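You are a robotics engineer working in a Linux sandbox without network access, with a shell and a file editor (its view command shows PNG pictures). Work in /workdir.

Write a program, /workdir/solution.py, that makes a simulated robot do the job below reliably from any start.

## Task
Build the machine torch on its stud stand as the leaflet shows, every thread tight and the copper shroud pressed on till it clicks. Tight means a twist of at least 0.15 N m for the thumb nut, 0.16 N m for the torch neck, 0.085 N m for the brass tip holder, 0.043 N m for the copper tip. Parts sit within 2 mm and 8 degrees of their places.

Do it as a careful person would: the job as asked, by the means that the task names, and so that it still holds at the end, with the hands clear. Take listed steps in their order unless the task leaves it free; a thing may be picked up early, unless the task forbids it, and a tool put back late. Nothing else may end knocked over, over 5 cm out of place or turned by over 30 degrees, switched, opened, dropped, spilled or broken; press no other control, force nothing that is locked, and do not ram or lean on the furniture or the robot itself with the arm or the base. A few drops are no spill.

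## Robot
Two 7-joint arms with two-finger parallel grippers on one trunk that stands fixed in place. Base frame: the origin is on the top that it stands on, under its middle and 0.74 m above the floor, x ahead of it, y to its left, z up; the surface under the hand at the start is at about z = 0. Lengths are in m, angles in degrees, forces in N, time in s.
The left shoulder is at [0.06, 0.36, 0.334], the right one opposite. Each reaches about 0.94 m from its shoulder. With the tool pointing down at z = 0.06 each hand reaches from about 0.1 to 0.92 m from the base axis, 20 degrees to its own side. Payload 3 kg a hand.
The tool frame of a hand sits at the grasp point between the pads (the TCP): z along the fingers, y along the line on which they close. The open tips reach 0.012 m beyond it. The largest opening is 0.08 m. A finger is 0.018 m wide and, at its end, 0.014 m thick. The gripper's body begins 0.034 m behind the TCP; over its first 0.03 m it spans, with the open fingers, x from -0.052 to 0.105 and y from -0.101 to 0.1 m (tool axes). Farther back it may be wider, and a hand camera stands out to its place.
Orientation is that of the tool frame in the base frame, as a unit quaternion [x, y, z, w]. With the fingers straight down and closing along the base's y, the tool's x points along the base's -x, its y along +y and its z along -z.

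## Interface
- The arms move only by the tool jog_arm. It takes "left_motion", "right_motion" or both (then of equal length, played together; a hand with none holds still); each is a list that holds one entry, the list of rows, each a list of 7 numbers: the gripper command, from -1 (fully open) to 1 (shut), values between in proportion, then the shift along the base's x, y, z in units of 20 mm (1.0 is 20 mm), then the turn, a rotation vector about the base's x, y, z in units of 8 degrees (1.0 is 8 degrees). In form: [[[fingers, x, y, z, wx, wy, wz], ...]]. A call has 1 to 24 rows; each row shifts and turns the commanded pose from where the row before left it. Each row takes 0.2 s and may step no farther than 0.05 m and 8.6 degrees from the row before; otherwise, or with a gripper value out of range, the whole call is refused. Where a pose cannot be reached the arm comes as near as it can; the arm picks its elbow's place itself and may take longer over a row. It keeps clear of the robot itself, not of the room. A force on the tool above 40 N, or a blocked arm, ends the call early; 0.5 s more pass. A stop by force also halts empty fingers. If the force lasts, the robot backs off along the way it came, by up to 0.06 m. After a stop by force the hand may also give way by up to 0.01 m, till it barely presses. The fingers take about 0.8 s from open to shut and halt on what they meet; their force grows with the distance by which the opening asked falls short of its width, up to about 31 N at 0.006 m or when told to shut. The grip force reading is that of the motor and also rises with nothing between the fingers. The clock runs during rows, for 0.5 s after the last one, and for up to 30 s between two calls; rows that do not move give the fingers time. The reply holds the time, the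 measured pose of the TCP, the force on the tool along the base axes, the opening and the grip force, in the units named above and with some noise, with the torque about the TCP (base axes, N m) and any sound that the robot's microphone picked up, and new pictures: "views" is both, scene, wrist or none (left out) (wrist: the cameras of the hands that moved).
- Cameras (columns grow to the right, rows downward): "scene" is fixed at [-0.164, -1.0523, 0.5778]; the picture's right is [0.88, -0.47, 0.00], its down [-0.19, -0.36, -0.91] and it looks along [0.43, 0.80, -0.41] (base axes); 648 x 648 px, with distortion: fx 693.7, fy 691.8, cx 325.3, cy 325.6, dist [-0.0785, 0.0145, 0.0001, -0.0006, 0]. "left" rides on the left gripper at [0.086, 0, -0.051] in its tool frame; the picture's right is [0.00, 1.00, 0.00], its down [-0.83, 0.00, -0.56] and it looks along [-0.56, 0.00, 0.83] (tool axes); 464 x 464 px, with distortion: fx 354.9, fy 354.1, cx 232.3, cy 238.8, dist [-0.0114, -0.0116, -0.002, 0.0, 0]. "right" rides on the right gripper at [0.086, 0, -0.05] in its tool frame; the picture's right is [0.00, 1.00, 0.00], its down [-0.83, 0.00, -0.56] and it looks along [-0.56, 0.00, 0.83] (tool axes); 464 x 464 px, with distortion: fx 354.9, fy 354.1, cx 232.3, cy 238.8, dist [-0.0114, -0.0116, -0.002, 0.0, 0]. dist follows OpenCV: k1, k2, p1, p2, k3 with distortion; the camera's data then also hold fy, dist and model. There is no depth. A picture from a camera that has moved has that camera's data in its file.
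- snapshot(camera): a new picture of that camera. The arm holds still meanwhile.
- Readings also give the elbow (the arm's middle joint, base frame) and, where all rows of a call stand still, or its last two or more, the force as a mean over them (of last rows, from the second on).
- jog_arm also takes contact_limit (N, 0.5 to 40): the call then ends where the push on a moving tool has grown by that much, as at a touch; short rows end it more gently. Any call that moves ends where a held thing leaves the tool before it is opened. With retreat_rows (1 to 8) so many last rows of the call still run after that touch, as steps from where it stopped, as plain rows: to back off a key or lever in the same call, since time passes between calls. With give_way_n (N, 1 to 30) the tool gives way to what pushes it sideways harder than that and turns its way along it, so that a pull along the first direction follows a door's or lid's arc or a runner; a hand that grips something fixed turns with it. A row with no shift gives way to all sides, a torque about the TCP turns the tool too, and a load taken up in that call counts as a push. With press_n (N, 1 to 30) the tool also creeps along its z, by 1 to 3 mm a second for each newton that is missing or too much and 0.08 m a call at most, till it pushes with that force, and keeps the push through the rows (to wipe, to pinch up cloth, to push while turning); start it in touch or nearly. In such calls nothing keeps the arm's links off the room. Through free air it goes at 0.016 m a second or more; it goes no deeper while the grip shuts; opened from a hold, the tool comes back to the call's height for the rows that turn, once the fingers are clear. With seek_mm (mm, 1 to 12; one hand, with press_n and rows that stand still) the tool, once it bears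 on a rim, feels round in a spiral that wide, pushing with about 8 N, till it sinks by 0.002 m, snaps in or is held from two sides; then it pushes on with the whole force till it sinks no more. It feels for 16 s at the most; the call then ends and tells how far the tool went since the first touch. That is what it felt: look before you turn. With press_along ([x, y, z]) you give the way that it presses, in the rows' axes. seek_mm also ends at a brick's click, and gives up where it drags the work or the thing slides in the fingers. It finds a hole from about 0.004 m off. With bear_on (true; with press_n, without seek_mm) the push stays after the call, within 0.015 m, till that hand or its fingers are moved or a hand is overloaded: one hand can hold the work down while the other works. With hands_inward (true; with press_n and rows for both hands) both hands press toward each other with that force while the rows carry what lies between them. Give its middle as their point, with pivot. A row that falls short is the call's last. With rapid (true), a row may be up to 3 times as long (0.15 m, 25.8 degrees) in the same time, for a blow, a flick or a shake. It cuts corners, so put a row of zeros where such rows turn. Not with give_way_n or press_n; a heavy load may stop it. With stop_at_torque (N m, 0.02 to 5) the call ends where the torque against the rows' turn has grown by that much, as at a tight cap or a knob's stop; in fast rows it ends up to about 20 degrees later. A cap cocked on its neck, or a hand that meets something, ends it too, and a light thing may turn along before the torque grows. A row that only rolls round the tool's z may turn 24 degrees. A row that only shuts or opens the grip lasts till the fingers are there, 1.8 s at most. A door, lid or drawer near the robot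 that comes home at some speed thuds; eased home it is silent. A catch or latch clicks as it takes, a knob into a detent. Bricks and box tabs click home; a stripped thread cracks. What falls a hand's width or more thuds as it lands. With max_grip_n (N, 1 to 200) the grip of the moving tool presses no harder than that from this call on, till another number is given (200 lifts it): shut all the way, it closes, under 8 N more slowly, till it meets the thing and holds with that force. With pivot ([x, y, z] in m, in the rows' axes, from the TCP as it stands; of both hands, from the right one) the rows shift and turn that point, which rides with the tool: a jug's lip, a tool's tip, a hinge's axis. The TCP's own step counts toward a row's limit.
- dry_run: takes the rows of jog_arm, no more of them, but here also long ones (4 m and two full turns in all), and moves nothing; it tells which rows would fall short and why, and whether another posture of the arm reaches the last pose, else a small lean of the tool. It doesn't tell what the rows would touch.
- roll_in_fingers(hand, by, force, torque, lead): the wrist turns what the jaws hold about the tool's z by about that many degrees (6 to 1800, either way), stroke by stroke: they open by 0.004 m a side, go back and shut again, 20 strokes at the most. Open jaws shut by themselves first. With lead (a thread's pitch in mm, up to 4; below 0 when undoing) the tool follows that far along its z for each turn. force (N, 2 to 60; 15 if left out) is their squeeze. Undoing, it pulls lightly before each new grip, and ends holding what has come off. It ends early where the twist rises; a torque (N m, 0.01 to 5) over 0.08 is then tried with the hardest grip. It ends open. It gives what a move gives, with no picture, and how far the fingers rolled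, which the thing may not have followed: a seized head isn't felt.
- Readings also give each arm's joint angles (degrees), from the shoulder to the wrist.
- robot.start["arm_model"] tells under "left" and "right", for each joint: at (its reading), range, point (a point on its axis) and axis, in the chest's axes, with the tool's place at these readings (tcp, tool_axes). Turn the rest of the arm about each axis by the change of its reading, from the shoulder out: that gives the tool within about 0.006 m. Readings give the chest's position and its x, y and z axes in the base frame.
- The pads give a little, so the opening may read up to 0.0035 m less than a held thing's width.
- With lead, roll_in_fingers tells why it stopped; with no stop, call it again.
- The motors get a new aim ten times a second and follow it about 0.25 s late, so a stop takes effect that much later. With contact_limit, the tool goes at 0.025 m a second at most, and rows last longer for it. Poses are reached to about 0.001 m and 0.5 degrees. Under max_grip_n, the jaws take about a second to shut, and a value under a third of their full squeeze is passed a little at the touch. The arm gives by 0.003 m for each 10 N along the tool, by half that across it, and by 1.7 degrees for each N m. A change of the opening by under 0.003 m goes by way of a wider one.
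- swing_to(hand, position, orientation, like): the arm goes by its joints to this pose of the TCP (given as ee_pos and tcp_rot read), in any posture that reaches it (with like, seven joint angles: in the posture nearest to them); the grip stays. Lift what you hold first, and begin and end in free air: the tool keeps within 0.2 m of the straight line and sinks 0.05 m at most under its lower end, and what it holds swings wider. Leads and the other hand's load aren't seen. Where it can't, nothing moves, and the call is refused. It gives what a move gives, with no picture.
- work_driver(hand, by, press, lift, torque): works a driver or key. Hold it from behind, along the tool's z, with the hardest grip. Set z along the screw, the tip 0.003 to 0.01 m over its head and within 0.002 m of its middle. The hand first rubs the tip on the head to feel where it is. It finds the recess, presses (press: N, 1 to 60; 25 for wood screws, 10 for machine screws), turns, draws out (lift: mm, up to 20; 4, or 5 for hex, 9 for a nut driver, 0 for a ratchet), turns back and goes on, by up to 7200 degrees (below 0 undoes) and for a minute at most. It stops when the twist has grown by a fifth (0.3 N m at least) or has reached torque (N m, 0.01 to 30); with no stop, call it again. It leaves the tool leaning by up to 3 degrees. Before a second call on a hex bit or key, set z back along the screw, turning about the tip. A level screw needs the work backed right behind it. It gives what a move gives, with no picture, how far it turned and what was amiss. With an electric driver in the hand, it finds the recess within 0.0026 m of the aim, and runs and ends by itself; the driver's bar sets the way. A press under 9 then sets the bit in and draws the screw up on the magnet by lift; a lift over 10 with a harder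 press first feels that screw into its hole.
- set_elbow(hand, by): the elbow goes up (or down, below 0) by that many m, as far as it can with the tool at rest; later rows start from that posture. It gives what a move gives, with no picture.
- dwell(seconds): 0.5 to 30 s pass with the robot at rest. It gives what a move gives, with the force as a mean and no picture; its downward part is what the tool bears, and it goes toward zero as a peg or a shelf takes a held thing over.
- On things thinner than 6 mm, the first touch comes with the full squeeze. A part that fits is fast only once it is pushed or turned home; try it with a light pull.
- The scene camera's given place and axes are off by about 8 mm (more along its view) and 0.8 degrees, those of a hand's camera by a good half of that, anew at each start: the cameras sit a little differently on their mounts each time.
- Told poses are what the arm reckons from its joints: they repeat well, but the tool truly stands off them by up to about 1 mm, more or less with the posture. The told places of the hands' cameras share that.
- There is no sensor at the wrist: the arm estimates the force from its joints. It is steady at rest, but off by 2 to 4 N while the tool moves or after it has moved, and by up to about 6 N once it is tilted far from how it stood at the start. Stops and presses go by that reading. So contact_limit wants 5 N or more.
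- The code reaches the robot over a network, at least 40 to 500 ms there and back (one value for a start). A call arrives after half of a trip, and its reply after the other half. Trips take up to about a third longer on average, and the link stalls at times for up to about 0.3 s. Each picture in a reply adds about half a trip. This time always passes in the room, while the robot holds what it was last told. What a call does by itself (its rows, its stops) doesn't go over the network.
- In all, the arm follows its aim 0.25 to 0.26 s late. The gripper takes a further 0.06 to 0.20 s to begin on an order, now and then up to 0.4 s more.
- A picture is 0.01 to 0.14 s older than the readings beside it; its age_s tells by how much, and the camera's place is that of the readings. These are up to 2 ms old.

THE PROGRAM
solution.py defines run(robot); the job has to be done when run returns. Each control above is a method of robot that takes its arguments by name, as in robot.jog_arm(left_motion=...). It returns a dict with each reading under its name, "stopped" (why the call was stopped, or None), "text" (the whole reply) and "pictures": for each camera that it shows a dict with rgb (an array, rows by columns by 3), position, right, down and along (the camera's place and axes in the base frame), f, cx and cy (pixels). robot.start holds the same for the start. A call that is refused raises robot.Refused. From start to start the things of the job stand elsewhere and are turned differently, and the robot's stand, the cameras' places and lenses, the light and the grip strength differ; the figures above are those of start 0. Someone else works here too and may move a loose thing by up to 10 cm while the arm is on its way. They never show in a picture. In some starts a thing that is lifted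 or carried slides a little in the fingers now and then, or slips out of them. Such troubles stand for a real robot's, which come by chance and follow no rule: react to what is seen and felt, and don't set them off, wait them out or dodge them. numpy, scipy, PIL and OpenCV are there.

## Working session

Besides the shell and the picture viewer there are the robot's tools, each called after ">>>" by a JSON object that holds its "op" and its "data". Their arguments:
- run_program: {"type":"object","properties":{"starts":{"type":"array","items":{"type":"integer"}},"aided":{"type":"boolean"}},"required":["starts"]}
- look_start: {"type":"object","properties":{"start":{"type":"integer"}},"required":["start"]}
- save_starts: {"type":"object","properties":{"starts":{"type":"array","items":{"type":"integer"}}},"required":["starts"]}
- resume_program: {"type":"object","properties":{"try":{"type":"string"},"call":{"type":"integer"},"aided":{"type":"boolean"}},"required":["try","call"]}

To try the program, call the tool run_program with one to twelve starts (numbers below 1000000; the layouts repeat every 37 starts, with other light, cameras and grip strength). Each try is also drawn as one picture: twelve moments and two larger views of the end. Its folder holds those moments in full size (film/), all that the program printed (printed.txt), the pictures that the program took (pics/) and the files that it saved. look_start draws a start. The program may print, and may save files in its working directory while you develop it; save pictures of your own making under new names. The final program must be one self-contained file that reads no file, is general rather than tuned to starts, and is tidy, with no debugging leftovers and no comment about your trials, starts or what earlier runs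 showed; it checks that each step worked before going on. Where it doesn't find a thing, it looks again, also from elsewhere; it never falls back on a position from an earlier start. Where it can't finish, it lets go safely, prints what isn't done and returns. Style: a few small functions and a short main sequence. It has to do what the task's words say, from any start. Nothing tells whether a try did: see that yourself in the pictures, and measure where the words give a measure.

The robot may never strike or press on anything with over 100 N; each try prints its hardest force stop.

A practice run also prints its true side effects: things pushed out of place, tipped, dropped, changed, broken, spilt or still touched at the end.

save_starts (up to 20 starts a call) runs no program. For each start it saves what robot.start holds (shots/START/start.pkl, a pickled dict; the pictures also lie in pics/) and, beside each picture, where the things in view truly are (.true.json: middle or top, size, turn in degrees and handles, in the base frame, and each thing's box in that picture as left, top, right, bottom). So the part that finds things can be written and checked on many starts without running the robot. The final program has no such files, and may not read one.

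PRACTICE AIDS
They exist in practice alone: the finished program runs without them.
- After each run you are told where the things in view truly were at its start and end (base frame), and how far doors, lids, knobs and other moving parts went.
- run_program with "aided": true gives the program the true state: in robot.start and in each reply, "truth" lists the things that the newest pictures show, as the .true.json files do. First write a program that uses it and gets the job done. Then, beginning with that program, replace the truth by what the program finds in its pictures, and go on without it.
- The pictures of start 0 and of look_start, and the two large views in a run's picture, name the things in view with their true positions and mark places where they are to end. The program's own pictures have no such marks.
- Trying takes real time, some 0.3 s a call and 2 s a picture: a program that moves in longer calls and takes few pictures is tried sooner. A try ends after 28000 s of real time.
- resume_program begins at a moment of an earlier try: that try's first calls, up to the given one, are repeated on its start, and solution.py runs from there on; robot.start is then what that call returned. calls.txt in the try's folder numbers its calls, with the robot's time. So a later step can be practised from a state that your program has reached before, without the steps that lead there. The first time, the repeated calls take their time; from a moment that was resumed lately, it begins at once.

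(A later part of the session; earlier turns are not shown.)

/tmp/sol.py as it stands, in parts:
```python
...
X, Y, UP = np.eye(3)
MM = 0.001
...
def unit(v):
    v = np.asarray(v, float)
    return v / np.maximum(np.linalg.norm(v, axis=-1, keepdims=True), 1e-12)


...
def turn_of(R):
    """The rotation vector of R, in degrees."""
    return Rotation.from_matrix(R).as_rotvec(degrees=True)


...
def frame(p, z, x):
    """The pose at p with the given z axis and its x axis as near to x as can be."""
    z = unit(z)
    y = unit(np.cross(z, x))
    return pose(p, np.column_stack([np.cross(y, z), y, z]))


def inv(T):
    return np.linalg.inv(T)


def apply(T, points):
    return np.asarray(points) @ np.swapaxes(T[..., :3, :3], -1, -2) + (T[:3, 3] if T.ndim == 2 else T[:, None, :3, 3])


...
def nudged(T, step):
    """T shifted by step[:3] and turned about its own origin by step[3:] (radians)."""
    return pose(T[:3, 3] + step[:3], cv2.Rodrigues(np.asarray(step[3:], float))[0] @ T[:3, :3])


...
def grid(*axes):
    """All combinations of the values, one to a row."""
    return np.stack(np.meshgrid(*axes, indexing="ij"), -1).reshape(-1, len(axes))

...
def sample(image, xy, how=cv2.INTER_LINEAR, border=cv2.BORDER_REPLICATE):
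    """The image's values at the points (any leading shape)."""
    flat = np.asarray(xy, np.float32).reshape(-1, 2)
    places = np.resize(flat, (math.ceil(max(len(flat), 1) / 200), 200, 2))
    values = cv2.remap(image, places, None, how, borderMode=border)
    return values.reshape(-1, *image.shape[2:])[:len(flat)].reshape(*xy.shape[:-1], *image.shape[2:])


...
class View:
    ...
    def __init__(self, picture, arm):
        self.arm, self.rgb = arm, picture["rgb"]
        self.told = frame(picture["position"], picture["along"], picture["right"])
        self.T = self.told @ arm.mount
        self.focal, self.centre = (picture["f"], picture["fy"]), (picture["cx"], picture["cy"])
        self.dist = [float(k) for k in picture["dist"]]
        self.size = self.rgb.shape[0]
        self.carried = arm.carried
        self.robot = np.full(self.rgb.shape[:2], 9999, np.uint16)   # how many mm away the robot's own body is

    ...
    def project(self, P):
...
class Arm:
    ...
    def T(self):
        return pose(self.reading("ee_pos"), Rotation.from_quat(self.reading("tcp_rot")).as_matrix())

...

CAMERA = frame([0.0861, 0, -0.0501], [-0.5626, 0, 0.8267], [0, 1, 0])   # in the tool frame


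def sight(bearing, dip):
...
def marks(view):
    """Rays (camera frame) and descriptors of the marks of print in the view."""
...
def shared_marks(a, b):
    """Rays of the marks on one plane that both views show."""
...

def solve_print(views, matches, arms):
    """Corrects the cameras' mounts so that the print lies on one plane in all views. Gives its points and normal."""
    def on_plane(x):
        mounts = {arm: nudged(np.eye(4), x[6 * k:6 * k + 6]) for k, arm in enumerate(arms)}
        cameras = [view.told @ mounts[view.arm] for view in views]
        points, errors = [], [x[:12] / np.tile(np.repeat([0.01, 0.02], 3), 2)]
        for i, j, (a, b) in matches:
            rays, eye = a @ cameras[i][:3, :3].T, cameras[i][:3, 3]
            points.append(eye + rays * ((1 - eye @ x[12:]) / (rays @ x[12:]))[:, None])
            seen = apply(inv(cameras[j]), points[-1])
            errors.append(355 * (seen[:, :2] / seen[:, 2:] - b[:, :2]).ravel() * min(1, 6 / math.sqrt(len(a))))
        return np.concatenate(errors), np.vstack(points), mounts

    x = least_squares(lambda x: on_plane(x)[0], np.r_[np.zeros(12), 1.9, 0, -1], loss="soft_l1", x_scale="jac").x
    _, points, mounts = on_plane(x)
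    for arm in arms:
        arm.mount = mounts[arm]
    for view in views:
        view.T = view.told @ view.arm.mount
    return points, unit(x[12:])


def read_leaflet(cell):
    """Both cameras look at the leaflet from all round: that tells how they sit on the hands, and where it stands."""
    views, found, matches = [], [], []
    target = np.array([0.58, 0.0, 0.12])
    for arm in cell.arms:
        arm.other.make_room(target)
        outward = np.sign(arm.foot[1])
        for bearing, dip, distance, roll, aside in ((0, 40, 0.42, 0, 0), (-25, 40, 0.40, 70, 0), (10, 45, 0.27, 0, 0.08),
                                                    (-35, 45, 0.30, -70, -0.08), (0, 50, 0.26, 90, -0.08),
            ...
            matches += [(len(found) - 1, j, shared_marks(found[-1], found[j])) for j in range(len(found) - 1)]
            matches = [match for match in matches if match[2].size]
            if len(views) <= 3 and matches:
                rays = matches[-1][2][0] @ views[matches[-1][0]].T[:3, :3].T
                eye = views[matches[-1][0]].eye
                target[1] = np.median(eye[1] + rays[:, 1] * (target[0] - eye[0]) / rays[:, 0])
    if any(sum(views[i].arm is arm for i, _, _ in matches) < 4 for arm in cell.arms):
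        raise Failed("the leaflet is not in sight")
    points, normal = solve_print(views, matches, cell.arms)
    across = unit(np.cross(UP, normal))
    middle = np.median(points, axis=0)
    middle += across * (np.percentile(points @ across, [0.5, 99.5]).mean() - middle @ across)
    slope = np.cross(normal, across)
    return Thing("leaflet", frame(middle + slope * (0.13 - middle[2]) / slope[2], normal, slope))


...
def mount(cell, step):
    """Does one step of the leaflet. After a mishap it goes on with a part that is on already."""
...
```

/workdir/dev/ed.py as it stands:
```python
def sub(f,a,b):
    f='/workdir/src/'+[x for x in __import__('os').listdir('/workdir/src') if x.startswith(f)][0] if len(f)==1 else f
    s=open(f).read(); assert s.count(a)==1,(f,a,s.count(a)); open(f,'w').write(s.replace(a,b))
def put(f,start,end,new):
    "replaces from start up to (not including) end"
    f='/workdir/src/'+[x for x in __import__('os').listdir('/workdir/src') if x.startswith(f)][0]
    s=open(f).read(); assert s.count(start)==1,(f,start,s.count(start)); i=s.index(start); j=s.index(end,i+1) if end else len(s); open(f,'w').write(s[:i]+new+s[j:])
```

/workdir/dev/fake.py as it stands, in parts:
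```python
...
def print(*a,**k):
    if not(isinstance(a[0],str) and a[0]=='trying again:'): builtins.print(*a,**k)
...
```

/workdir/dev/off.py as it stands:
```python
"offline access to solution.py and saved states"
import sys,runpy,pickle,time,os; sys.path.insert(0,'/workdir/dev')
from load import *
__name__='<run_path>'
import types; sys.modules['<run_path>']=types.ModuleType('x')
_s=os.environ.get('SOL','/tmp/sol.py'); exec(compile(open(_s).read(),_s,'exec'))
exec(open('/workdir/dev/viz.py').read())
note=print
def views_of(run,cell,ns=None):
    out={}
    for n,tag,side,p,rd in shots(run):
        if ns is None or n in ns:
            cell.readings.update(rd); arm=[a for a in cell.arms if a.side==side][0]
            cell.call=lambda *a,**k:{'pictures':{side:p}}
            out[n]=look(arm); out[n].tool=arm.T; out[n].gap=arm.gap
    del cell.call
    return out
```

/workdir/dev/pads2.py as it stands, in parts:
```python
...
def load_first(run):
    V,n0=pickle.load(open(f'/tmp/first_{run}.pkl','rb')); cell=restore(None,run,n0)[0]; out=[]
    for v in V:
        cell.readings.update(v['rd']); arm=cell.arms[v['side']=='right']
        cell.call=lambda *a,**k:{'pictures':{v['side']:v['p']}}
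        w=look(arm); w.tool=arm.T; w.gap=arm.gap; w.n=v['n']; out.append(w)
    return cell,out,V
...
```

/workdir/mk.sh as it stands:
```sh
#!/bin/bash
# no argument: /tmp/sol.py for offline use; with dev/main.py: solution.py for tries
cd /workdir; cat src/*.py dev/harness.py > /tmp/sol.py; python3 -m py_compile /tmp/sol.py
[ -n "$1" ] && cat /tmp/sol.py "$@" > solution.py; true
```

View /tmp/a.png

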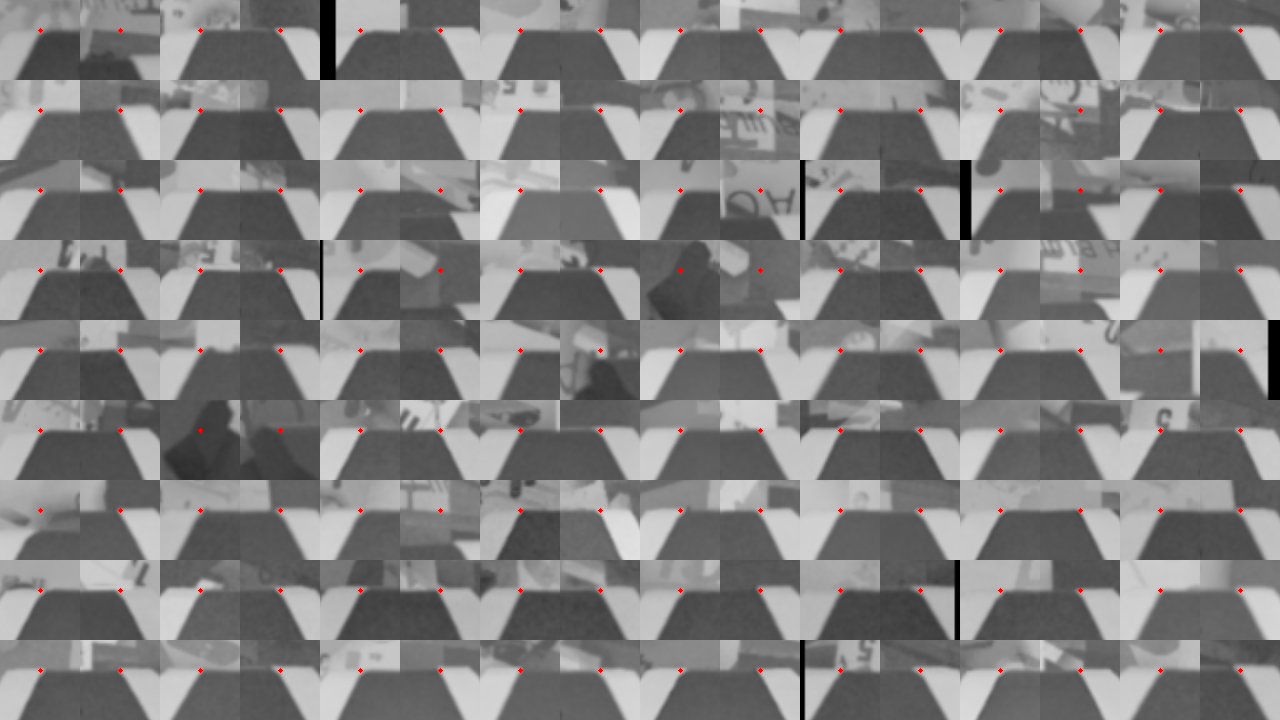

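```bash
cd /workdir; cat > /tmp/e.py <<'EOF'
exec(open('/workdir/dev/ed.py').read())
sub('c','''        self.T = self.told @ arm.mount
''','''        self.T, self.tool = self.told @ arm.mount, arm.T
''')
sub('e','''CAMERA = frame([0.0861, 0, -0.0501], [-0.5626, 0, 0.8267], [0, 1, 0])   # in the tool frame
''','''CAMERA = frame([0.0861, 0, -0.0501], [-0.5626, 0, 0.8267], [0, 1, 0])   # in the tool frame
PAD_CORNERS = np.array([[11.8, -47.6, 8.3], [11.8, 47.6, 8.3]]) * MM    # the outer ones, with the fingers wide open
''')
put('e','def solve_print(','def read_leaflet(','''def pad_marks(views):
    """Rays (camera frame) to the corners of the dark pads, by those views of one camera that have the fingers wide open."""
    view, shifts = views[0], grid(*[np.arange(-9, 9, 0.25)] * 2)
    shade = cv2.GaussianBlur(np.log(np.median([each.rgb[..., 1] for each in views], axis=0) + 10).astype(np.float32), (0, 0), 0.7)
    found = []
    for corner, side in zip(PAD_CORNERS, (-Y, Y)):
        contrast = 1
        for along, outward in ((side, UP), (2.5 * UP, side)):
            P = corner - np.outer(range(1, 7), along) * MM
            light, dark = (view.project(apply(view.tool, P + k * MM * outward)) + shifts[:, None] for k in (0.3, -0.3))
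            contrast *= (sample(shade, light) - sample(shade, dark)).mean(1).clip(0)
        found.append(view.project(apply(view.tool, corner)) + shifts[contrast.argmax()])
    return view.rays(found)


def solve_print(views, matches, arms, pads=()):
    """Corrects the cameras' mounts so that the print lies on one plane and the pads where they are. Gives its points and normal."""
    def misses(P, camera, rays):
        seen = apply(inv(camera), P)
        return 355 * (seen[:, :2] / seen[:, 2:] - rays[:, :2]).ravel()

    def on_plane(x):
        mounts = {arm: nudged(np.eye(4), x[6 * k:6 * k + 6]) for k, arm in enumerate(arms)}
        cameras = [view.told @ mounts[view.arm] for view in views]
        points, errors = [], [x[:12] / np.tile(np.repeat([0.01, 0.02], 3), 2)]
        for i, j, (a, b) in matches:
            rays, eye = a @ cameras[i][:3, :3].T, cameras[i][:3, 3]
            points.append(eye + rays * ((1 - eye @ x[12:]) / (rays @ x[12:]))[:, None])
            errors.append(misses(points[-1], cameras[j], b) * min(1, 6 / math.sqrt(len(a))))
        for view, rays in pads:
            errors += [misses(apply(view.tool, PAD_CORNERS), view.told @ mounts[view.arm], rays)] * PADW
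        return np.concatenate(errors), np.vstack(points), mounts

    x = least_squares(lambda x: on_plane(x)[0], np.r_[np.zeros(12), 1.9, 0, -1], loss="soft_l1", x_scale="jac").x
    _, points, mounts = on_plane(x)
    for arm in arms:
        arm.mount = mounts[arm]
    for view in views:
        view.T = view.told @ view.arm.mount
    return points, unit(x[12:])


PADW = 100


''')
sub('e','''    points, normal = solve_print(views, matches, cell.arms)
''','''    solve_print(views, matches, cell.arms)
    pads = [(own[0], pad_marks(own)) for own in ([view for view in views if view.arm is arm] for arm in cell.arms)]
    points, normal = solve_print(views, matches, cell.arms, pads)
''')
EOF
python3 /tmp/e.py; ./mk.sh; cat > dev/pads3.py <<'EOF'
import os; os.environ['NORUN']='1'
exec(open('/workdir/dev/pads2.py').read())
ray=unit(PAD_CORNERS.mean(0)-CAMERA[:3,3]); perp=np.cross(ray,Y)
def apparent(view,rays):
    cam=inv(view.tool)@view.T; r=rays@cam[:3,:3].T; s=2*PAD_CORNERS[1,1]/np.linalg.norm(r[1]-r[0]); d=(cam[:3,3]+s*r.mean(0)-PAD_CORNERS.mean(0))*1000
    return np.array([d@ray,d@perp,d[1]])
res=[]; OUT={}
for run in sorted(f[11:-4] for f in glob.glob('/tmp/first_*.pkl')):
    cell,views,V=load_first(run)
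    k=next(i for i in range(1,len(views)) if views[i].arm is cell.arms[1])
    views=[v for v in views[:k+7] if v.eye[2]>0 and abs((v.eye+v.T[:3,2]*(0.58-v.eye[0])/v.T[0,2])[2]-0.12)<0.03]
    found=[marks(v) for v in views]; matches=[(i,j,shared_marks(found[i],found[j])) for i in range(len(views)) for j in range(i)]; matches=[m for m in matches if m[2].size]
    solve_print(views,matches,cell.arms); old=[a.mount for a in cell.arms]
    pads=[(own[0],pad_marks(own)) for own in ([v for v in views if v.arm is a] for a in cell.arms)]
    before=[apparent(*p) for p in pads]
    points,normal=solve_print(views,matches,cell.arms,pads); after=[apparent(*p) for p in pads]
    OUT[run]=([a.mount for a in cell.arms],old,points,normal,len(views))
    res+=list(zip(before,after)); print(run,len(views),np.round(before,1).tolist(),np.round(after,1).tolist(),[np.round(turn_of(a.mount[:3,:3]@o[:3,:3].T),2).tolist() for a,o in zip(cell.arms,old)],flush=True)
R=np.array(res); print(R.mean(0),R.std(0),ray,perp); pickle.dump(OUT,open('/tmp/mounts.pkl','wb'))
EOF
time python3 dev/pads3.py
```

```text
030_start100 14 [[0.2, -0.1, 0.3], [-0.5, 0.7, 0.1]] [[0.2, -0.0, 0.3], [-0.1, 0.0, -0.2]] [[0.02, 0.01, 0.02], [-0.09, 0.05, -0.0]]
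030_start101 14 [[0.4, 0.7, -0.3], [-0.4, 0.7, 0.2]] [[0.1, 0.0, -0.1], [-0.2, 0.0, 0.0]] [[-0.16, -0.03, -0.07], [-0.13, 0.05, -0.04]]
030_start105 14 [[-0.7, 0.7, 0.4], [1.8, 0.8, 0.9]] [[-0.5, 0.0, 0.0], [0.7, 0.0, 0.0]] [[-0.1, 0.09, -0.03], [-0.21, 0.18, -0.04]]
030_start108 14 [[-0.7, 0.8, 1.0], [0.3, 0.9, 0.7]] [[-0.2, 0.0, 0.1], [0.2, 0.0, -0.1]] [[-0.1, 0.19, -0.07], [-0.14, 0.17, -0.07]]
030_start109 14 [[-1.0, 0.4, 1.0], [1.5, 0.8, 0.8]] [[-0.5, 0.0, 0.3], [0.6, 0.0, -0.1]] [[-0.04, 0.15, -0.1], [-0.2, 0.21, -0.08]]
030_start75 14 [[-1.5, -0.1, -1.4], [0.7, 1.4, 0.1]] [[-0.4, 0.0, -0.1], [0.4, 0.1, 0.1]] [[0.1, -0.24, -0.0], [-0.25, -0.01, 0.01]]
030_start84 14 [[-0.3, 1.1, 0.3], [0.9, 1.0, -0.1]] [[-0.1, 0.0, 0.1], [0.4, 0.0, -0.0]] [[-0.18, 0.02, -0.04], [-0.2, 0.0, -0.03]]
030_start85 14 [[-0.3, 0.2, 0.8], [-0.4, 0.4, 1.7]] [[0.0, 0.0, -0.1], [-0.1, 0.0, -0.0]] [[-0.02, 0.15, -0.05], [-0.04, 0.34, -0.07]]
030_start87 14 [[0.8, 0.7, 0.1], [0.7, 1.0, 0.1]] [[0.1, 0.0, -0.1], [0.0, 0.0, -0.1]] [[-0.16, 0.05, -0.1], [-0.2, 0.05, -0.09]]
030_start93 14 [[1.5, -0.6, -0.7], [-0.7, 1.4, 0.6]] [[0.7, -0.6, -0.2], [-0.8, 0.1, 0.1]] [[-0.04, -0.1, 0.04], [-0.25, 0.08, 0.02]]
030_start94 14 [[0.3, -0.6, -0.1], [1.1, 0.2, -0.6]] [[-0.1, -0.0, 0.1], [0.2, 0.0, 0.1]] [[0.09, -0.04, 0.01], [-0.1, -0.14, -0.01]]
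030_start95 14 [[1.6, 0.1, -0.5], [-0.1, 0.8, 1.0]] [[0.5, -0.1, -0.2], [-0.3, 0.1, 0.1]] [[-0.11, -0.06, 0.05], [-0.15, 0.19, 0.01]]
031_start112 14 [[-1.3, -0.3, -0.2], [2.7, 1.0, -0.8]] [[-0.5, -0.0, 0.2], [1.6, 0.1, -0.3]] [[0.1, -0.07, -0.08], [-0.24, -0.09, -0.06]]
031_start115 14 [[1.1, -0.7, 0.6], [-0.5, 0.2, 0.9]] [[0.3, -0.0, -0.1], [-0.4, 0.0, 0.0]] [[0.08, 0.16, -0.11], [-0.03, 0.18, -0.09]]
031_start119 14 [[2.2, -0.3, 0.4], [-1.0, 0.5, 0.1]] [[0.8, 0.1, 0.1], [-1.1, 0.0, 0.1]] [[-0.02, 0.07, -0.17], [-0.11, 0.01, -0.15]]
031_start121 14 [[0.5, 0.5, -0.3], [1.1, 0.5, -0.3]] [[-0.1, 0.0, 0.3], [0.2, 0.0, -0.1]] [[-0.12, -0.12, -0.03], [-0.14, -0.04, -0.02]]
031_start125 14 [[1.5, 1.3, 0.5], [-0.5, 0.7, 0.0]] [[0.4, 0.0, 0.1], [-0.3, 0.0, -0.1]] [[-0.3, 0.09, -0.02], [-0.11, 0.02, -0.06]]
031_start127 14 [[-0.4, 0.2, -0.0], [1.9, 0.4, 0.4]] [[-0.4, -0.0, 0.1], [0.5, 0.1, 0.1]] [[-0.05, -0.02, -0.04], [-0.13, 0.06, -0.03]]
031_start128 14 [[-0.1, 0.5, 1.0], [0.8, 0.8, 0.6]] [[-0.1, 0.0, -0.0], [0.2, 0.0, -0.0]] [[-0.08, 0.19, 0.02], [-0.17, 0.11, 0.01]]
031_start134 14 [[-0.1, 0.2, 0.9], [0.7, 0.2, -0.1]] [[-0.1, 0.0, 0.3], [0.1, 0.0, -0.1]] [[-0.04, 0.12, -0.0], [-0.07, -0.0, 0.01]]
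031_start138 14 [[-1.1, 0.7, 0.2], [-1.6, -0.7, -1.4]] [[-0.1, 0.0, 0.0], [-0.3, -0.6, -0.4]] [[-0.05, 0.04, 0.05], [0.13, -0.22, 0.09]]
031_start140 14 [[-0.4, 0.7, -0.3], [1.3, 1.0, -0.1]] [[-0.3, 0.0, 0.0], [0.4, 0.0, -0.2]] [[-0.11, -0.05, 0.02], [-0.22, 0.02, 0.0]]
031_start144 14 [[1.7, 0.1, -0.8], [1.4, 0.7, 1.4]] [[0.2, 0.0, -0.1], [0.0, 0.0, -0.1]] [[-0.11, -0.14, 0.01], [-0.2, 0.27, -0.0]]
031_start145 14 [[-0.6, 1.0, 1.1], [-0.0, 0.8, 1.4]] [[-0.1, 0.0, -0.2], [0.1, 0.0, -0.1]] [[-0.14, 0.24, -0.05], [-0.12, 0.29, -0.04]]
032_start157 14 [[-1.1, -0.3, 0.4], [0.9, 0.4, 0.1]] [[-0.3, -0.0, -0.2], [0.4, 0.0, -0.1]] [[0.08, 0.1, -0.01], [-0.1, 0.04, 0.0]]
032_start158 14 [[0.4, 0.7, 0.9], [-0.4, 0.8, 0.3]] [[0.2, 0.0, -0.1], [-0.3, 0.0, -0.3]] [[-0.13, 0.19, -0.04], [-0.13, 0.13, -0.04]]
032_start160 14 [[-1.0, 0.9, -0.3], [0.2, 1.6, 0.4]] [[-0.2, 0.0, 0.1], [0.1, 0.0, 0.1]] [[-0.1, -0.08, 0.0], [-0.27, 0.06, 0.02]]
032_start163 14 [[-0.5, 0.6, -0.6], [0.1, 0.6, -0.5]] [[-0.1, 0.0, -0.1], [0.1, 0.0, -0.1]] [[-0.08, -0.1, -0.01], [-0.1, -0.09, 0.02]]
032_start166 14 [[-0.7, 0.2, -0.3], [2.9, 1.1, 0.5]] [[-0.5, -0.0, -0.3], [1.2, 0.1, 0.1]] [[-0.02, 0.0, -0.06], [-0.27, 0.08, -0.06]]
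032_start170 14 [[-1.7, 0.3, 1.5], [0.4, 0.8, -1.4]] [[-0.5, -0.0, 0.4], [0.4, 0.0, 0.2]] [[0.02, 0.2, 0.05], [-0.14, -0.29, 0.02]]
032_start173 14 [[-0.5, 0.0, 0.1], [0.2, 0.9, -0.2]] [[-0.1, -0.0, -0.1], [0.1, 0.0, -0.1]] [[0.02, 0.07, -0.11], [-0.19, -0.01, -0.1]]
032_start175 14 [[0.4, 0.4, 0.3], [0.2, 1.5, -0.1]] [[0.1, 0.0, -0.1], [-0.1, 0.1, -0.0]] [[-0.1, 0.08, 0.0], [-0.31, -0.01, -0.02]]
032_start178 14 [[-0.4, 1.4, -1.1], [-1.0, 1.4, 1.4]] [[-0.0, 0.0, 0.1], [-0.1, 0.1, -0.1]] [[-0.2, -0.21, -0.05], [-0.18, 0.28, -0.03]]
032_start180 14 [[-0.8, 0.3, -0.6], [2.2, 1.4, -0.1]] [[-0.5, 0.0, -0.1], [0.9, 0.1, -0.3]] [[-0.04, -0.09, -0.0], [-0.31, 0.04, 0.04]]
032_start182 14 [[-1.7, 1.3, 0.7], [1.7, 1.7, 0.1]] [[-1.0, 0.0, 0.2], [0.6, 0.1, 0.0]] [[-0.18, 0.1, -0.03], [-0.34, 0.03, -0.05]]
032_start184 14 [[0.4, 0.5, -0.6], [0.5, 1.6, 0.5]] [[0.1, 0.0, 0.0], [0.0, 0.1, 0.1]] [[-0.1, -0.1, 0.01], [-0.28, 0.08, -0.01]]
[[ 0.2086  0.5979  0.1869]
 [ 0.0269  0.009  -0.0126]] [[1.0631 0.5603 0.6852]
 [0.4519 0.1026 0.1564]] [-0.7862  0.      0.618 ] [-0.618   0.     -0.7862]
real	3m36.663s
user	5m2.263s
sys	0m9.777s
```

```bash
cd /workdir && wc -l src/*.py && cat src/e_eyes.py
```

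```text
    94 src/a_geom.py
   254 src/b_shapes.py
   441 src/c_vision.py
   438 src/d_arm.py
   227 src/e_eyes.py
   348 src/f_plan.py
   359 src/g_work.py
   278 src/h_build.py
  2439 total

# ------------------------------------------------------------------ looking

CAMERA = frame([0.0861, 0, -0.0501], [-0.5626, 0, 0.8267], [0, 1, 0])   # in the tool frame
PAD_CORNERS = np.array([[11.8, -47.6, 8.3], [11.8, 47.6, 8.3]]) * MM    # the outer ones, with the fingers wide open


def sight(bearing, dip):
    return heading(bearing) * math.cos(math.radians(dip)) - UP * math.sin(math.radians(dip))


def viewpoint(target, bearing, dip, distance, roll=0):
    """The tool pose whose camera looks at the target along that bearing and dip."""
    along = sight(bearing, dip)
    return frame(target - distance * along, along, turn(along, roll) @ heading(bearing + 90)) @ inv(CAMERA)


def look(arm):
    """A picture of the arm's camera, with the robot's own parts masked."""
    view = View(arm.cell.call("snapshot", camera=arm.side)["pictures"][arm.side], arm)
    bodies = [each.body(each.q, each.gap, each.T) for each in arm.cell.arms]
    P = np.vstack([middles[0] for middles, _ in bodies] + [POST_BALLS[:, :3]])
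    radii = np.concatenate([radii for _, radii in bodies] + [POST_BALLS[:, 3]])
    local = apply(inv(view.T), P)
    for i in np.argsort(-local[:, 2]):
        (x, y, depth), radius = local[i], radii[i]
        if depth > 1.3 * radius and max(abs(x), abs(y)) < 0.7 * depth + radius:
            centre = view.project(P[i]).round().astype(int).tolist()
            cv2.circle(view.robot, centre, round((radius + MM) * view.focal[0] / depth), round(depth / MM), -1)
    return view


def marks(view):
    """Rays (camera frame) and descriptors of the marks of print in the view."""
    green = cv2.GaussianBlur(view.rgb[..., 1].astype(np.float32), (0, 0), 0.7)
    grey = np.clip(green * 150 / np.percentile(green, 90), 0, 255).astype(np.uint8)
    points, descriptors = cv2.SIFT_create(contrastThreshold=0.02, enable_precise_upscale=True).detectAndCompute(
        grey, (view.robot == 9999).astype(np.uint8))
    if len(points) < 2:
        return np.zeros((0, 3)), np.zeros((0, 128), np.float32)
    return view.rays([p.pt for p in points]), descriptors


def shared_marks(a, b):
    """Rays of the marks on one plane that both views show."""
    pairs = [(m[0].queryIdx, m[0].trainIdx) for m in cv2.BFMatcher().knnMatch(a[1], b[1], k=2)
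             if len(m) == 2 and m[0].distance < 0.75 * m[1].distance]
    if len(pairs) < 20:
        return np.zeros((2, 0, 3))
    rays = np.array([a[0][[i for i, _ in pairs]], b[0][[j for _, j in pairs]]])
    good = cv2.findHomography(rays[0, :, :2].copy(), rays[1, :, :2].copy(), cv2.RANSAC, 1 / 355)[1][:, 0] > 0
    return rays[:, good & (good.sum() >= 18)]


def pad_marks(views):
    """Rays (camera frame) to the corners of the dark pads, by those views of one camera that have the fingers wide open."""
    view, shifts = views[0], grid(*[np.arange(-9, 9, 0.25)] * 2)
    shade = cv2.GaussianBlur(np.log(np.median([each.rgb[..., 1] for each in views], axis=0) + 10).astype(np.float32), (0, 0), 0.7)
    found = []
    for corner, side in zip(PAD_CORNERS, (-Y, Y)):
        contrast = 1
        for along, outward in ((side, UP), (2.5 * UP, side)):
            P = corner - np.outer(range(1, 7), along) * MM
            light, dark = (view.project(apply(view.tool, P + k * MM * outward)) + shifts[:, None] for k in (0.3, -0.3))
            contrast *= (sample(shade, light) - sample(shade, dark)).mean(1).clip(0)
        found.append(view.project(apply(view.tool, corner)) + shifts[contrast.argmax()])
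    return view.rays(found)


def solve_print(views, matches, arms, pads=()):
    """Corrects the cameras' mounts so that the print lies on one plane and the pads where they are. Gives its points and normal."""
    def misses(P, camera, rays):
        seen = apply(inv(camera), P)
        return 355 * (seen[:, :2] / seen[:, 2:] - rays[:, :2]).ravel()

    def on_plane(x):
        mounts = {arm: nudged(np.eye(4), x[6 * k:6 * k + 6]) for k, arm in enumerate(arms)}
        cameras = [view.told @ mounts[view.arm] for view in views]
        points, errors = [], [x[:12] / np.tile(np.repeat([0.01, 0.02], 3), 2)]
        for i, j, (a, b) in matches:
            rays, eye = a @ cameras[i][:3, :3].T, cameras[i][:3, 3]
            points.append(eye + rays * ((1 - eye @ x[12:]) / (rays @ x[12:]))[:, None])
            errors.append(misses(points[-1], cameras[j], b) * min(1, 6 / math.sqrt(len(a))))
        for view, rays in pads:
            errors += [misses(apply(view.tool, PAD_CORNERS), view.told @ mounts[view.arm], rays)] * PADW
        return np.concatenate(errors), np.vstack(points), mounts

    x = least_squares(lambda x: on_plane(x)[0], np.r_[np.zeros(12), 1.9, 0, -1], loss="soft_l1", x_scale="jac").x
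    _, points, mounts = on_plane(x)
    for arm in arms:
        arm.mount = mounts[arm]
    for view in views:
        view.T = view.told @ view.arm.mount
    return points, unit(x[12:])


PADW = 100


def read_leaflet(cell):
    """Both cameras look at the leaflet from all round: that tells how they sit on the hands, and where it stands."""
    views, found, matches = [], [], []
    target = np.array([0.58, 0.0, 0.12])
    for arm in cell.arms:
        arm.other.make_room(target)
        outward = np.sign(arm.foot[1])
        for bearing, dip, distance, roll, aside in ((0, 40, 0.42, 0, 0), (-25, 40, 0.40, 70, 0), (10, 45, 0.27, 0, 0.08),
                                                    (-35, 45, 0.30, -70, -0.08), (0, 50, 0.26, 90, -0.08),
                                                    (20, 40, 0.38, -90, 0.05), (-10, 62, 0.3, 180, 0)):
            goals = [viewpoint(target + [0, aside * outward, 0], bearing * outward, dip + more, distance + back, roll * outward)
                     for more in (0, 10, 20) for back in (0, 0.05, 0.1)]
            if arm.go_to_any(goals, np.arange(9) / 2) is None:
                continue
            views.append(look(arm))
            found.append(marks(views[-1]))
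            matches += [(len(found) - 1, j, shared_marks(found[-1], found[j])) for j in range(len(found) - 1)]
            matches = [match for match in matches if match[2].size]
            if len(views) <= 3 and matches:
                rays = matches[-1][2][0] @ views[matches[-1][0]].T[:3, :3].T
                eye = views[matches[-1][0]].eye
                target[1] = np.median(eye[1] + rays[:, 1] * (target[0] - eye[0]) / rays[:, 0])
    if any(sum(views[i].arm is arm for i, _, _ in matches) < 4 for arm in cell.arms):
        raise Failed("the leaflet is not in sight")
    solve_print(views, matches, cell.arms)
    pads = [(own[0], pad_marks(own)) for own in ([view for view in views if view.arm is arm] for arm in cell.arms)]
    points, normal = solve_print(views, matches, cell.arms, pads)
    across = unit(np.cross(UP, normal))
    middle = np.median(points, axis=0)
    middle += across * (np.percentile(points @ across, [0.5, 99.5]).mean() - middle @ across)
    slope = np.cross(normal, across)
    return Thing("leaflet", frame(middle + slope * (0.13 - middle[2]) / slope[2], normal, slope))


def table_colour(views):
    """The commonest colour in the views."""
    rgb = np.concatenate([view.rgb[:340:4, ::4].reshape(-1, 3) for view in views]) + 1.0
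    colour = np.median(rgb, axis=0)
    for tolerance in (0.3, 0.15, 0.1, 0.07):
        off = np.log(rgb / colour)
        colour = np.median(rgb[(np.ptp(off, axis=1) < tolerance) & (np.abs(off[:, 1]) < 0.4)], axis=0)
    return colour


def look_at(arm, target, bearing, dip, distance):
    """A view of the target from about that side, as a list; empty if the arm finds no place for it."""
    options = grid(np.array([0, -25, 25]), np.array([0, -12, 12]), np.array([0, 0.04]), np.arange(0, 360, 45))
    goals = [viewpoint(target, bearing + b, dip + d, distance + back, roll) for b, d, back, roll in options]
    return [] if arm.go_to_any(goals, np.abs(options) @ [0.04, 0.08, 20, 0]) is None else [look(arm)]


def survey(cell, offset=0.0):
    """Pictures of the whole table top, in two rows."""
    stops = [(0.39, y, 0) for y in (0.08, 0.24, 0.4, 0.56)] + [(0.22, y, 180) for y in (0.64, 0.48, 0.32, 0.16, 0)]
    views = []
    for arm in sorted(cell.arms, key=lambda arm: -arm.q[0]):
        arm.other.make_room(arm.foot * 0.2 + 0.3 * X)
        own = [view for x, y, bearing in stops
               for view in look_at(arm, np.array([x, y * np.sign(arm.foot[1]) + offset, 0.01]), bearing, 66, 0.29)]
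        arm.white = table_colour(own) if arm.white is None else arm.white
        views += own
    return views


def look_across(arm):
    """A view with the hand rolled to one side, as a list; empty if there is no room for that."""
    q, aim = arm.q, arm.aim
    for degrees in (80, -80, 45, -45):
        aside = q + degrees * np.eye(7)[6]
        if arm.chain.slack(aside) > 4 and arm.margin(aside)[0] > -0.014 and arm.leg_is_clear(q, aside) and arm.travel(aside):
            view = look(arm)
            arm.travel(q)
            arm.slide(aim)
            return [view]
    return []


def views_round(cell, point, distance, count=2, others=()):
    """Pictures of the point from different sides, taken by the arm that is best placed for it."""
    options = grid(np.arange(0, 360, 30), np.array([54, 66, 78]), np.array([0, 0.04, 0.12]), np.array([0, 180]))
    goals = np.array([viewpoint(point, bearing, dip, distance + back, roll) for bearing, dip, back, roll in options])
    probes = point + 0.01 * np.vstack([np.eye(3), -np.eye(3)[:2]])
    costs = options @ [0, 0.04, 25, 0.005] + [6 * hidden(probes, (goal @ CAMERA)[:3, 3], others).mean() for goal in goals]
    views, free = [], np.ones(len(options), bool)
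    for arm in sorted(cell.arms, key=lambda arm: arm.unease(point)):
        arm.other.make_room(point)
        while len(views) < count and (k := arm.go_to_any(goals[free], costs[free])) is not None:
            views.append(look(arm))
            free &= np.abs((options[:, 0] - options[free][k, 0] + 180) % 360 - 180) > 75
        if len(views) == count:
            break
    return views


def refresh(cell, views, target=None):
    """Brings what is known of the loose parts up to date with the views."""
    for thing in sorted(cell.loose, key=lambda thing: thing is not target):
        others = cell.around(thing)
        middles = [thing.T @ pose(thing.shape.middle)]
        if thing is target:
            middles += list(climb(thing.kind, thing.middle, [(view, view.unexplained(others)) for view in views], others))
        elif sum(view.outline(thing, others)[-1] > 0.6 for view in views) < 2:
            continue
        seen = settle_on(thing.kind, middles, views, others)
        if thing is target and seen.score < 0.45:
            rivals = candidates(thing.kind, views, [other for other in cell.things if other is not thing], 3)
            rivals = [rival for rival in rivals if np.linalg.norm(rival.middle - thing.middle) < 0.04 + thing.shape.size]
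            seen = max([seen] + rivals, key=lambda option: option.score)
        if thing is target:
            seen = right_way_round(seen, views, others)
        note('   refresh', thing.kind, thing is target, round(seen.score, 2), (seen.middle * 1000).round(1), ((seen.middle - thing.middle) * 1000).round(1), round(angle(seen.axis, UP)), off_truth(cell, seen))
        if seen.score > (LIKELY if thing is target else FAINT):
            thing.T, thing.score = grounded(seen), seen.score
        else:
            cell.things.remove(thing)
            cell.mistaken.append(thing)
            cell.last_seen = thing.middle * [1, 1, 0]
    take_stock(views, cell.things, cell.mistaken)


def inspect(cell, thing):
    """Measures a loose part from close by."""
    views = views_round(cell, thing.middle, 0.145 + thing.shape.size, 2, cell.around(thing))
    if len(views) < 2:
        raise Mishap(f"no hand gets a view of the {thing.kind}")
    refresh(cell, views, thing)
    if thing not in cell.things:
        raise Mishap(f"the {thing.kind} is not where it was")
```

```bash
cd /workdir && cat dev/pads3.py; cat dev/pads2.py; cat mk.sh; cat dev/ed.py; cat dev/main.py
```

```text
import os; os.environ['NORUN']='1'
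exec(open('/workdir/dev/pads2.py').read())
ray=unit(PAD_CORNERS.mean(0)-CAMERA[:3,3]); perp=np.cross(ray,Y)
def apparent(view,rays):
    cam=inv(view.tool)@view.T; r=rays@cam[:3,:3].T; s=2*PAD_CORNERS[1,1]/np.linalg.norm(r[1]-r[0]); d=(cam[:3,3]+s*r.mean(0)-PAD_CORNERS.mean(0))*1000
    return np.array([d@ray,d@perp,d[1]])
res=[]; OUT={}
for run in sorted(f[11:-4] for f in glob.glob('/tmp/first_*.pkl')):
    cell,views,V=load_first(run)
    k=next(i for i in range(1,len(views)) if views[i].arm is cell.arms[1])
    views=[v for v in views[:k+7] if v.eye[2]>0 and abs((v.eye+v.T[:3,2]*(0.58-v.eye[0])/v.T[0,2])[2]-0.12)<0.03]
    found=[marks(v) for v in views]; matches=[(i,j,shared_marks(found[i],found[j])) for i in range(len(views)) for j in range(i)]; matches=[m for m in matches if m[2].size]
    solve_print(views,matches,cell.arms); old=[a.mount for a in cell.arms]
    pads=[(own[0],pad_marks(own)) for own in ([v for v in views if v.arm is a] for a in cell.arms)]
    before=[apparent(*p) for p in pads]
    points,normal=solve_print(views,matches,cell.arms,pads); after=[apparent(*p) for p in pads]
    OUT[run]=([a.mount for a in cell.arms],old,points,normal,len(views))
    res+=list(zip(before,after)); print(run,len(views),np.round(before,1).tolist(),np.round(after,1).tolist(),[np.round(turn_of(a.mount[:3,:3]@o[:3,:3].T),2).tolist() for a,o in zip(cell.arms,old)],flush=True)
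R=np.array(res); print(R.mean(0),R.std(0),ray,perp); pickle.dump(OUT,open('/tmp/mounts.pkl','wb'))
exec(open('/workdir/dev/off.py').read())
import glob
PAD=np.array([8.8,47.6,12])*MM
def load_first(run):
    V,n0=pickle.load(open(f'/tmp/first_{run}.pkl','rb')); cell=restore(None,run,n0)[0]; out=[]
    for v in V:
        cell.readings.update(v['rd']); arm=cell.arms[v['side']=='right']
        cell.call=lambda *a,**k:{'pictures':{v['side']:v['p']}}
        w=look(arm); w.tool=arm.T; w.gap=arm.gap; w.n=v['n']; out.append(w)
    return cell,out,V
def pad_px(views):
    view=views[0]
    shade=cv2.GaussianBlur(np.log(np.median([v.rgb[...,1] for v in views],axis=0)+10).astype(np.float32),(0,0),0.7)
    shifts=grid(np.arange(-30,30,0.25),np.arange(-30,30,0.25)); out=[]
    for side in (-1,1):
        corner=PAD*[1,side,1]; steps=np.arange(1,7)[:,None]*MM; score=1
        for along,outward in ((-side*Y,UP),(-2.5*UP,side*Y)):
            P=corner+steps*along
            a,b=(view.project(apply(view.tool,P+k*0.3*MM*outward)) for k in (1,-1))
            score=score*(sample(shade,a+shifts[:,None])-sample(shade,b+shifts[:,None])).mean(1).clip(0)
        out.append((view.project(apply(view.tool,corner))+shifts[score.argmax()],shifts[score.argmax()],score.max()))
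    return out,shade
if __name__!='x' and not os.environ.get('NORUN'):
  tiles=[]; res=[]
  for run in sorted(f[11:-4] for f in glob.glob('/tmp/first_*.pkl')):
    cell,views,V=load_first(run)
    for arm in cell.arms:
        own=[v for v in views[:14] if v.arm is arm][:7]
        out,shade=pad_px(own); v=own[0]
        cam=inv(v.tool)@v.T; rays=v.rays([o[0] for o in out])@cam[:3,:3].T
        # scale so that the corners are 2*PAD[1] apart
        s=2*PAD[1]/np.linalg.norm(rays[1]-rays[0]); mid=cam[:3,3]+s*rays.mean(0)
        res.append((run,arm.side,(mid-PAD*[1,0,1])*1000,[o[2] for o in out]))
        im=cv2.cvtColor(np.clip((shade-3)*100,0,255).astype(np.uint8),cv2.COLOR_GRAY2BGR)
        for o in out:
            x,y=o[0]; t=cv2.warpAffine(im,np.array([[2,0,40-2*x],[0,2,30-2*y]]),(80,80)); cv2.circle(t,(40,30),2,(0,0,255),-1); tiles.append(t)
  R=np.array([r[2] for r in res]); along=np.array([-0.5626,0,0.8267]); ray=unit(PAD*[1,0,1]-CAMERA[:3,3]); perp=np.cross(ray,Y)
  print('mean',R.mean(0),'sd ray,perp,y',(R@ray).std(),(R@perp).std(),R[:,1].std(), 'min score',min(min(r[3]) for r in res))
  for r in res: d=r[2]-R.mean(0); print(r[0][:3]+r[0][9:],r[1][0],f'ray {d@ray:.1f} perp {d@perp:.1f} y {d[1]:.1f}',end=' | ')
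  cv2.imwrite('/tmp/a.png',np.vstack([np.hstack(tiles[i:i+16]) for i in range(0,len(tiles),16)]))
#!/bin/bash
# no argument: /tmp/sol.py for offline use; with dev/main.py: solution.py for tries
cd /workdir; cat src/*.py dev/harness.py > /tmp/sol.py; python3 -m py_compile /tmp/sol.py
[ -n "$1" ] && cat /tmp/sol.py "$@" > solution.py; true
def sub(f,a,b):
    f='/workdir/src/'+[x for x in __import__('os').listdir('/workdir/src') if x.startswith(f)][0] if len(f)==1 else f
    s=open(f).read(); assert s.count(a)==1,(f,a,s.count(a)); open(f,'w').write(s.replace(a,b))
def put(f,start,end,new):
    "replaces from start up to (not including) end"
    f='/workdir/src/'+[x for x in __import__('os').listdir('/workdir/src') if x.startswith(f)][0]
    s=open(f).read(); assert s.count(start)==1,(f,start,s.count(start)); i=s.index(start); j=s.index(end,i+1) if end else len(s); open(f,'w').write(s[:i]+new+s[j:])

RESUME=None
_run=run; _persist=persist; _Cell=Cell
def persist(cell,job,*a):
    if RESUME and not a and len(cell.built) not in (1,10): return
    if a and STEPS.index(a[0])<len(cell.built)-1: return
    checkpoint(cell,job.__name__+' '+(a[0].kind if a else '')+f' cpu={_tm.process_time():.0f}')
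    if not a and len(cell.built)==1:
        for t in cell.things: note('  THING',t.kind,round(t.score,2),(t.middle*1000).round(1),round(angle(t.axis,UP)),off_truth(type('C',(),{'readings':robot_start}),t))
    return _persist(cell,job,*a)
def run(robot):
    global get_bearings
    globals()['robot_start']=robot.start; robot=Logged(robot,RESUME[1] if RESUME else 0)
    if RESUME:
        old=restore(robot,*RESUME)[0]
        def get_bearings(cell):
            cell.__dict__.update(old.__dict__)
            for a in cell.arms: a.cell=cell
        Cell.__init__=lambda s,r:None
    try: _run(robot)
    except Exception: note('CRASH',_tb.format_exc()); raise
    note('END',f'cpu={_tm.process_time():.0f}')
```

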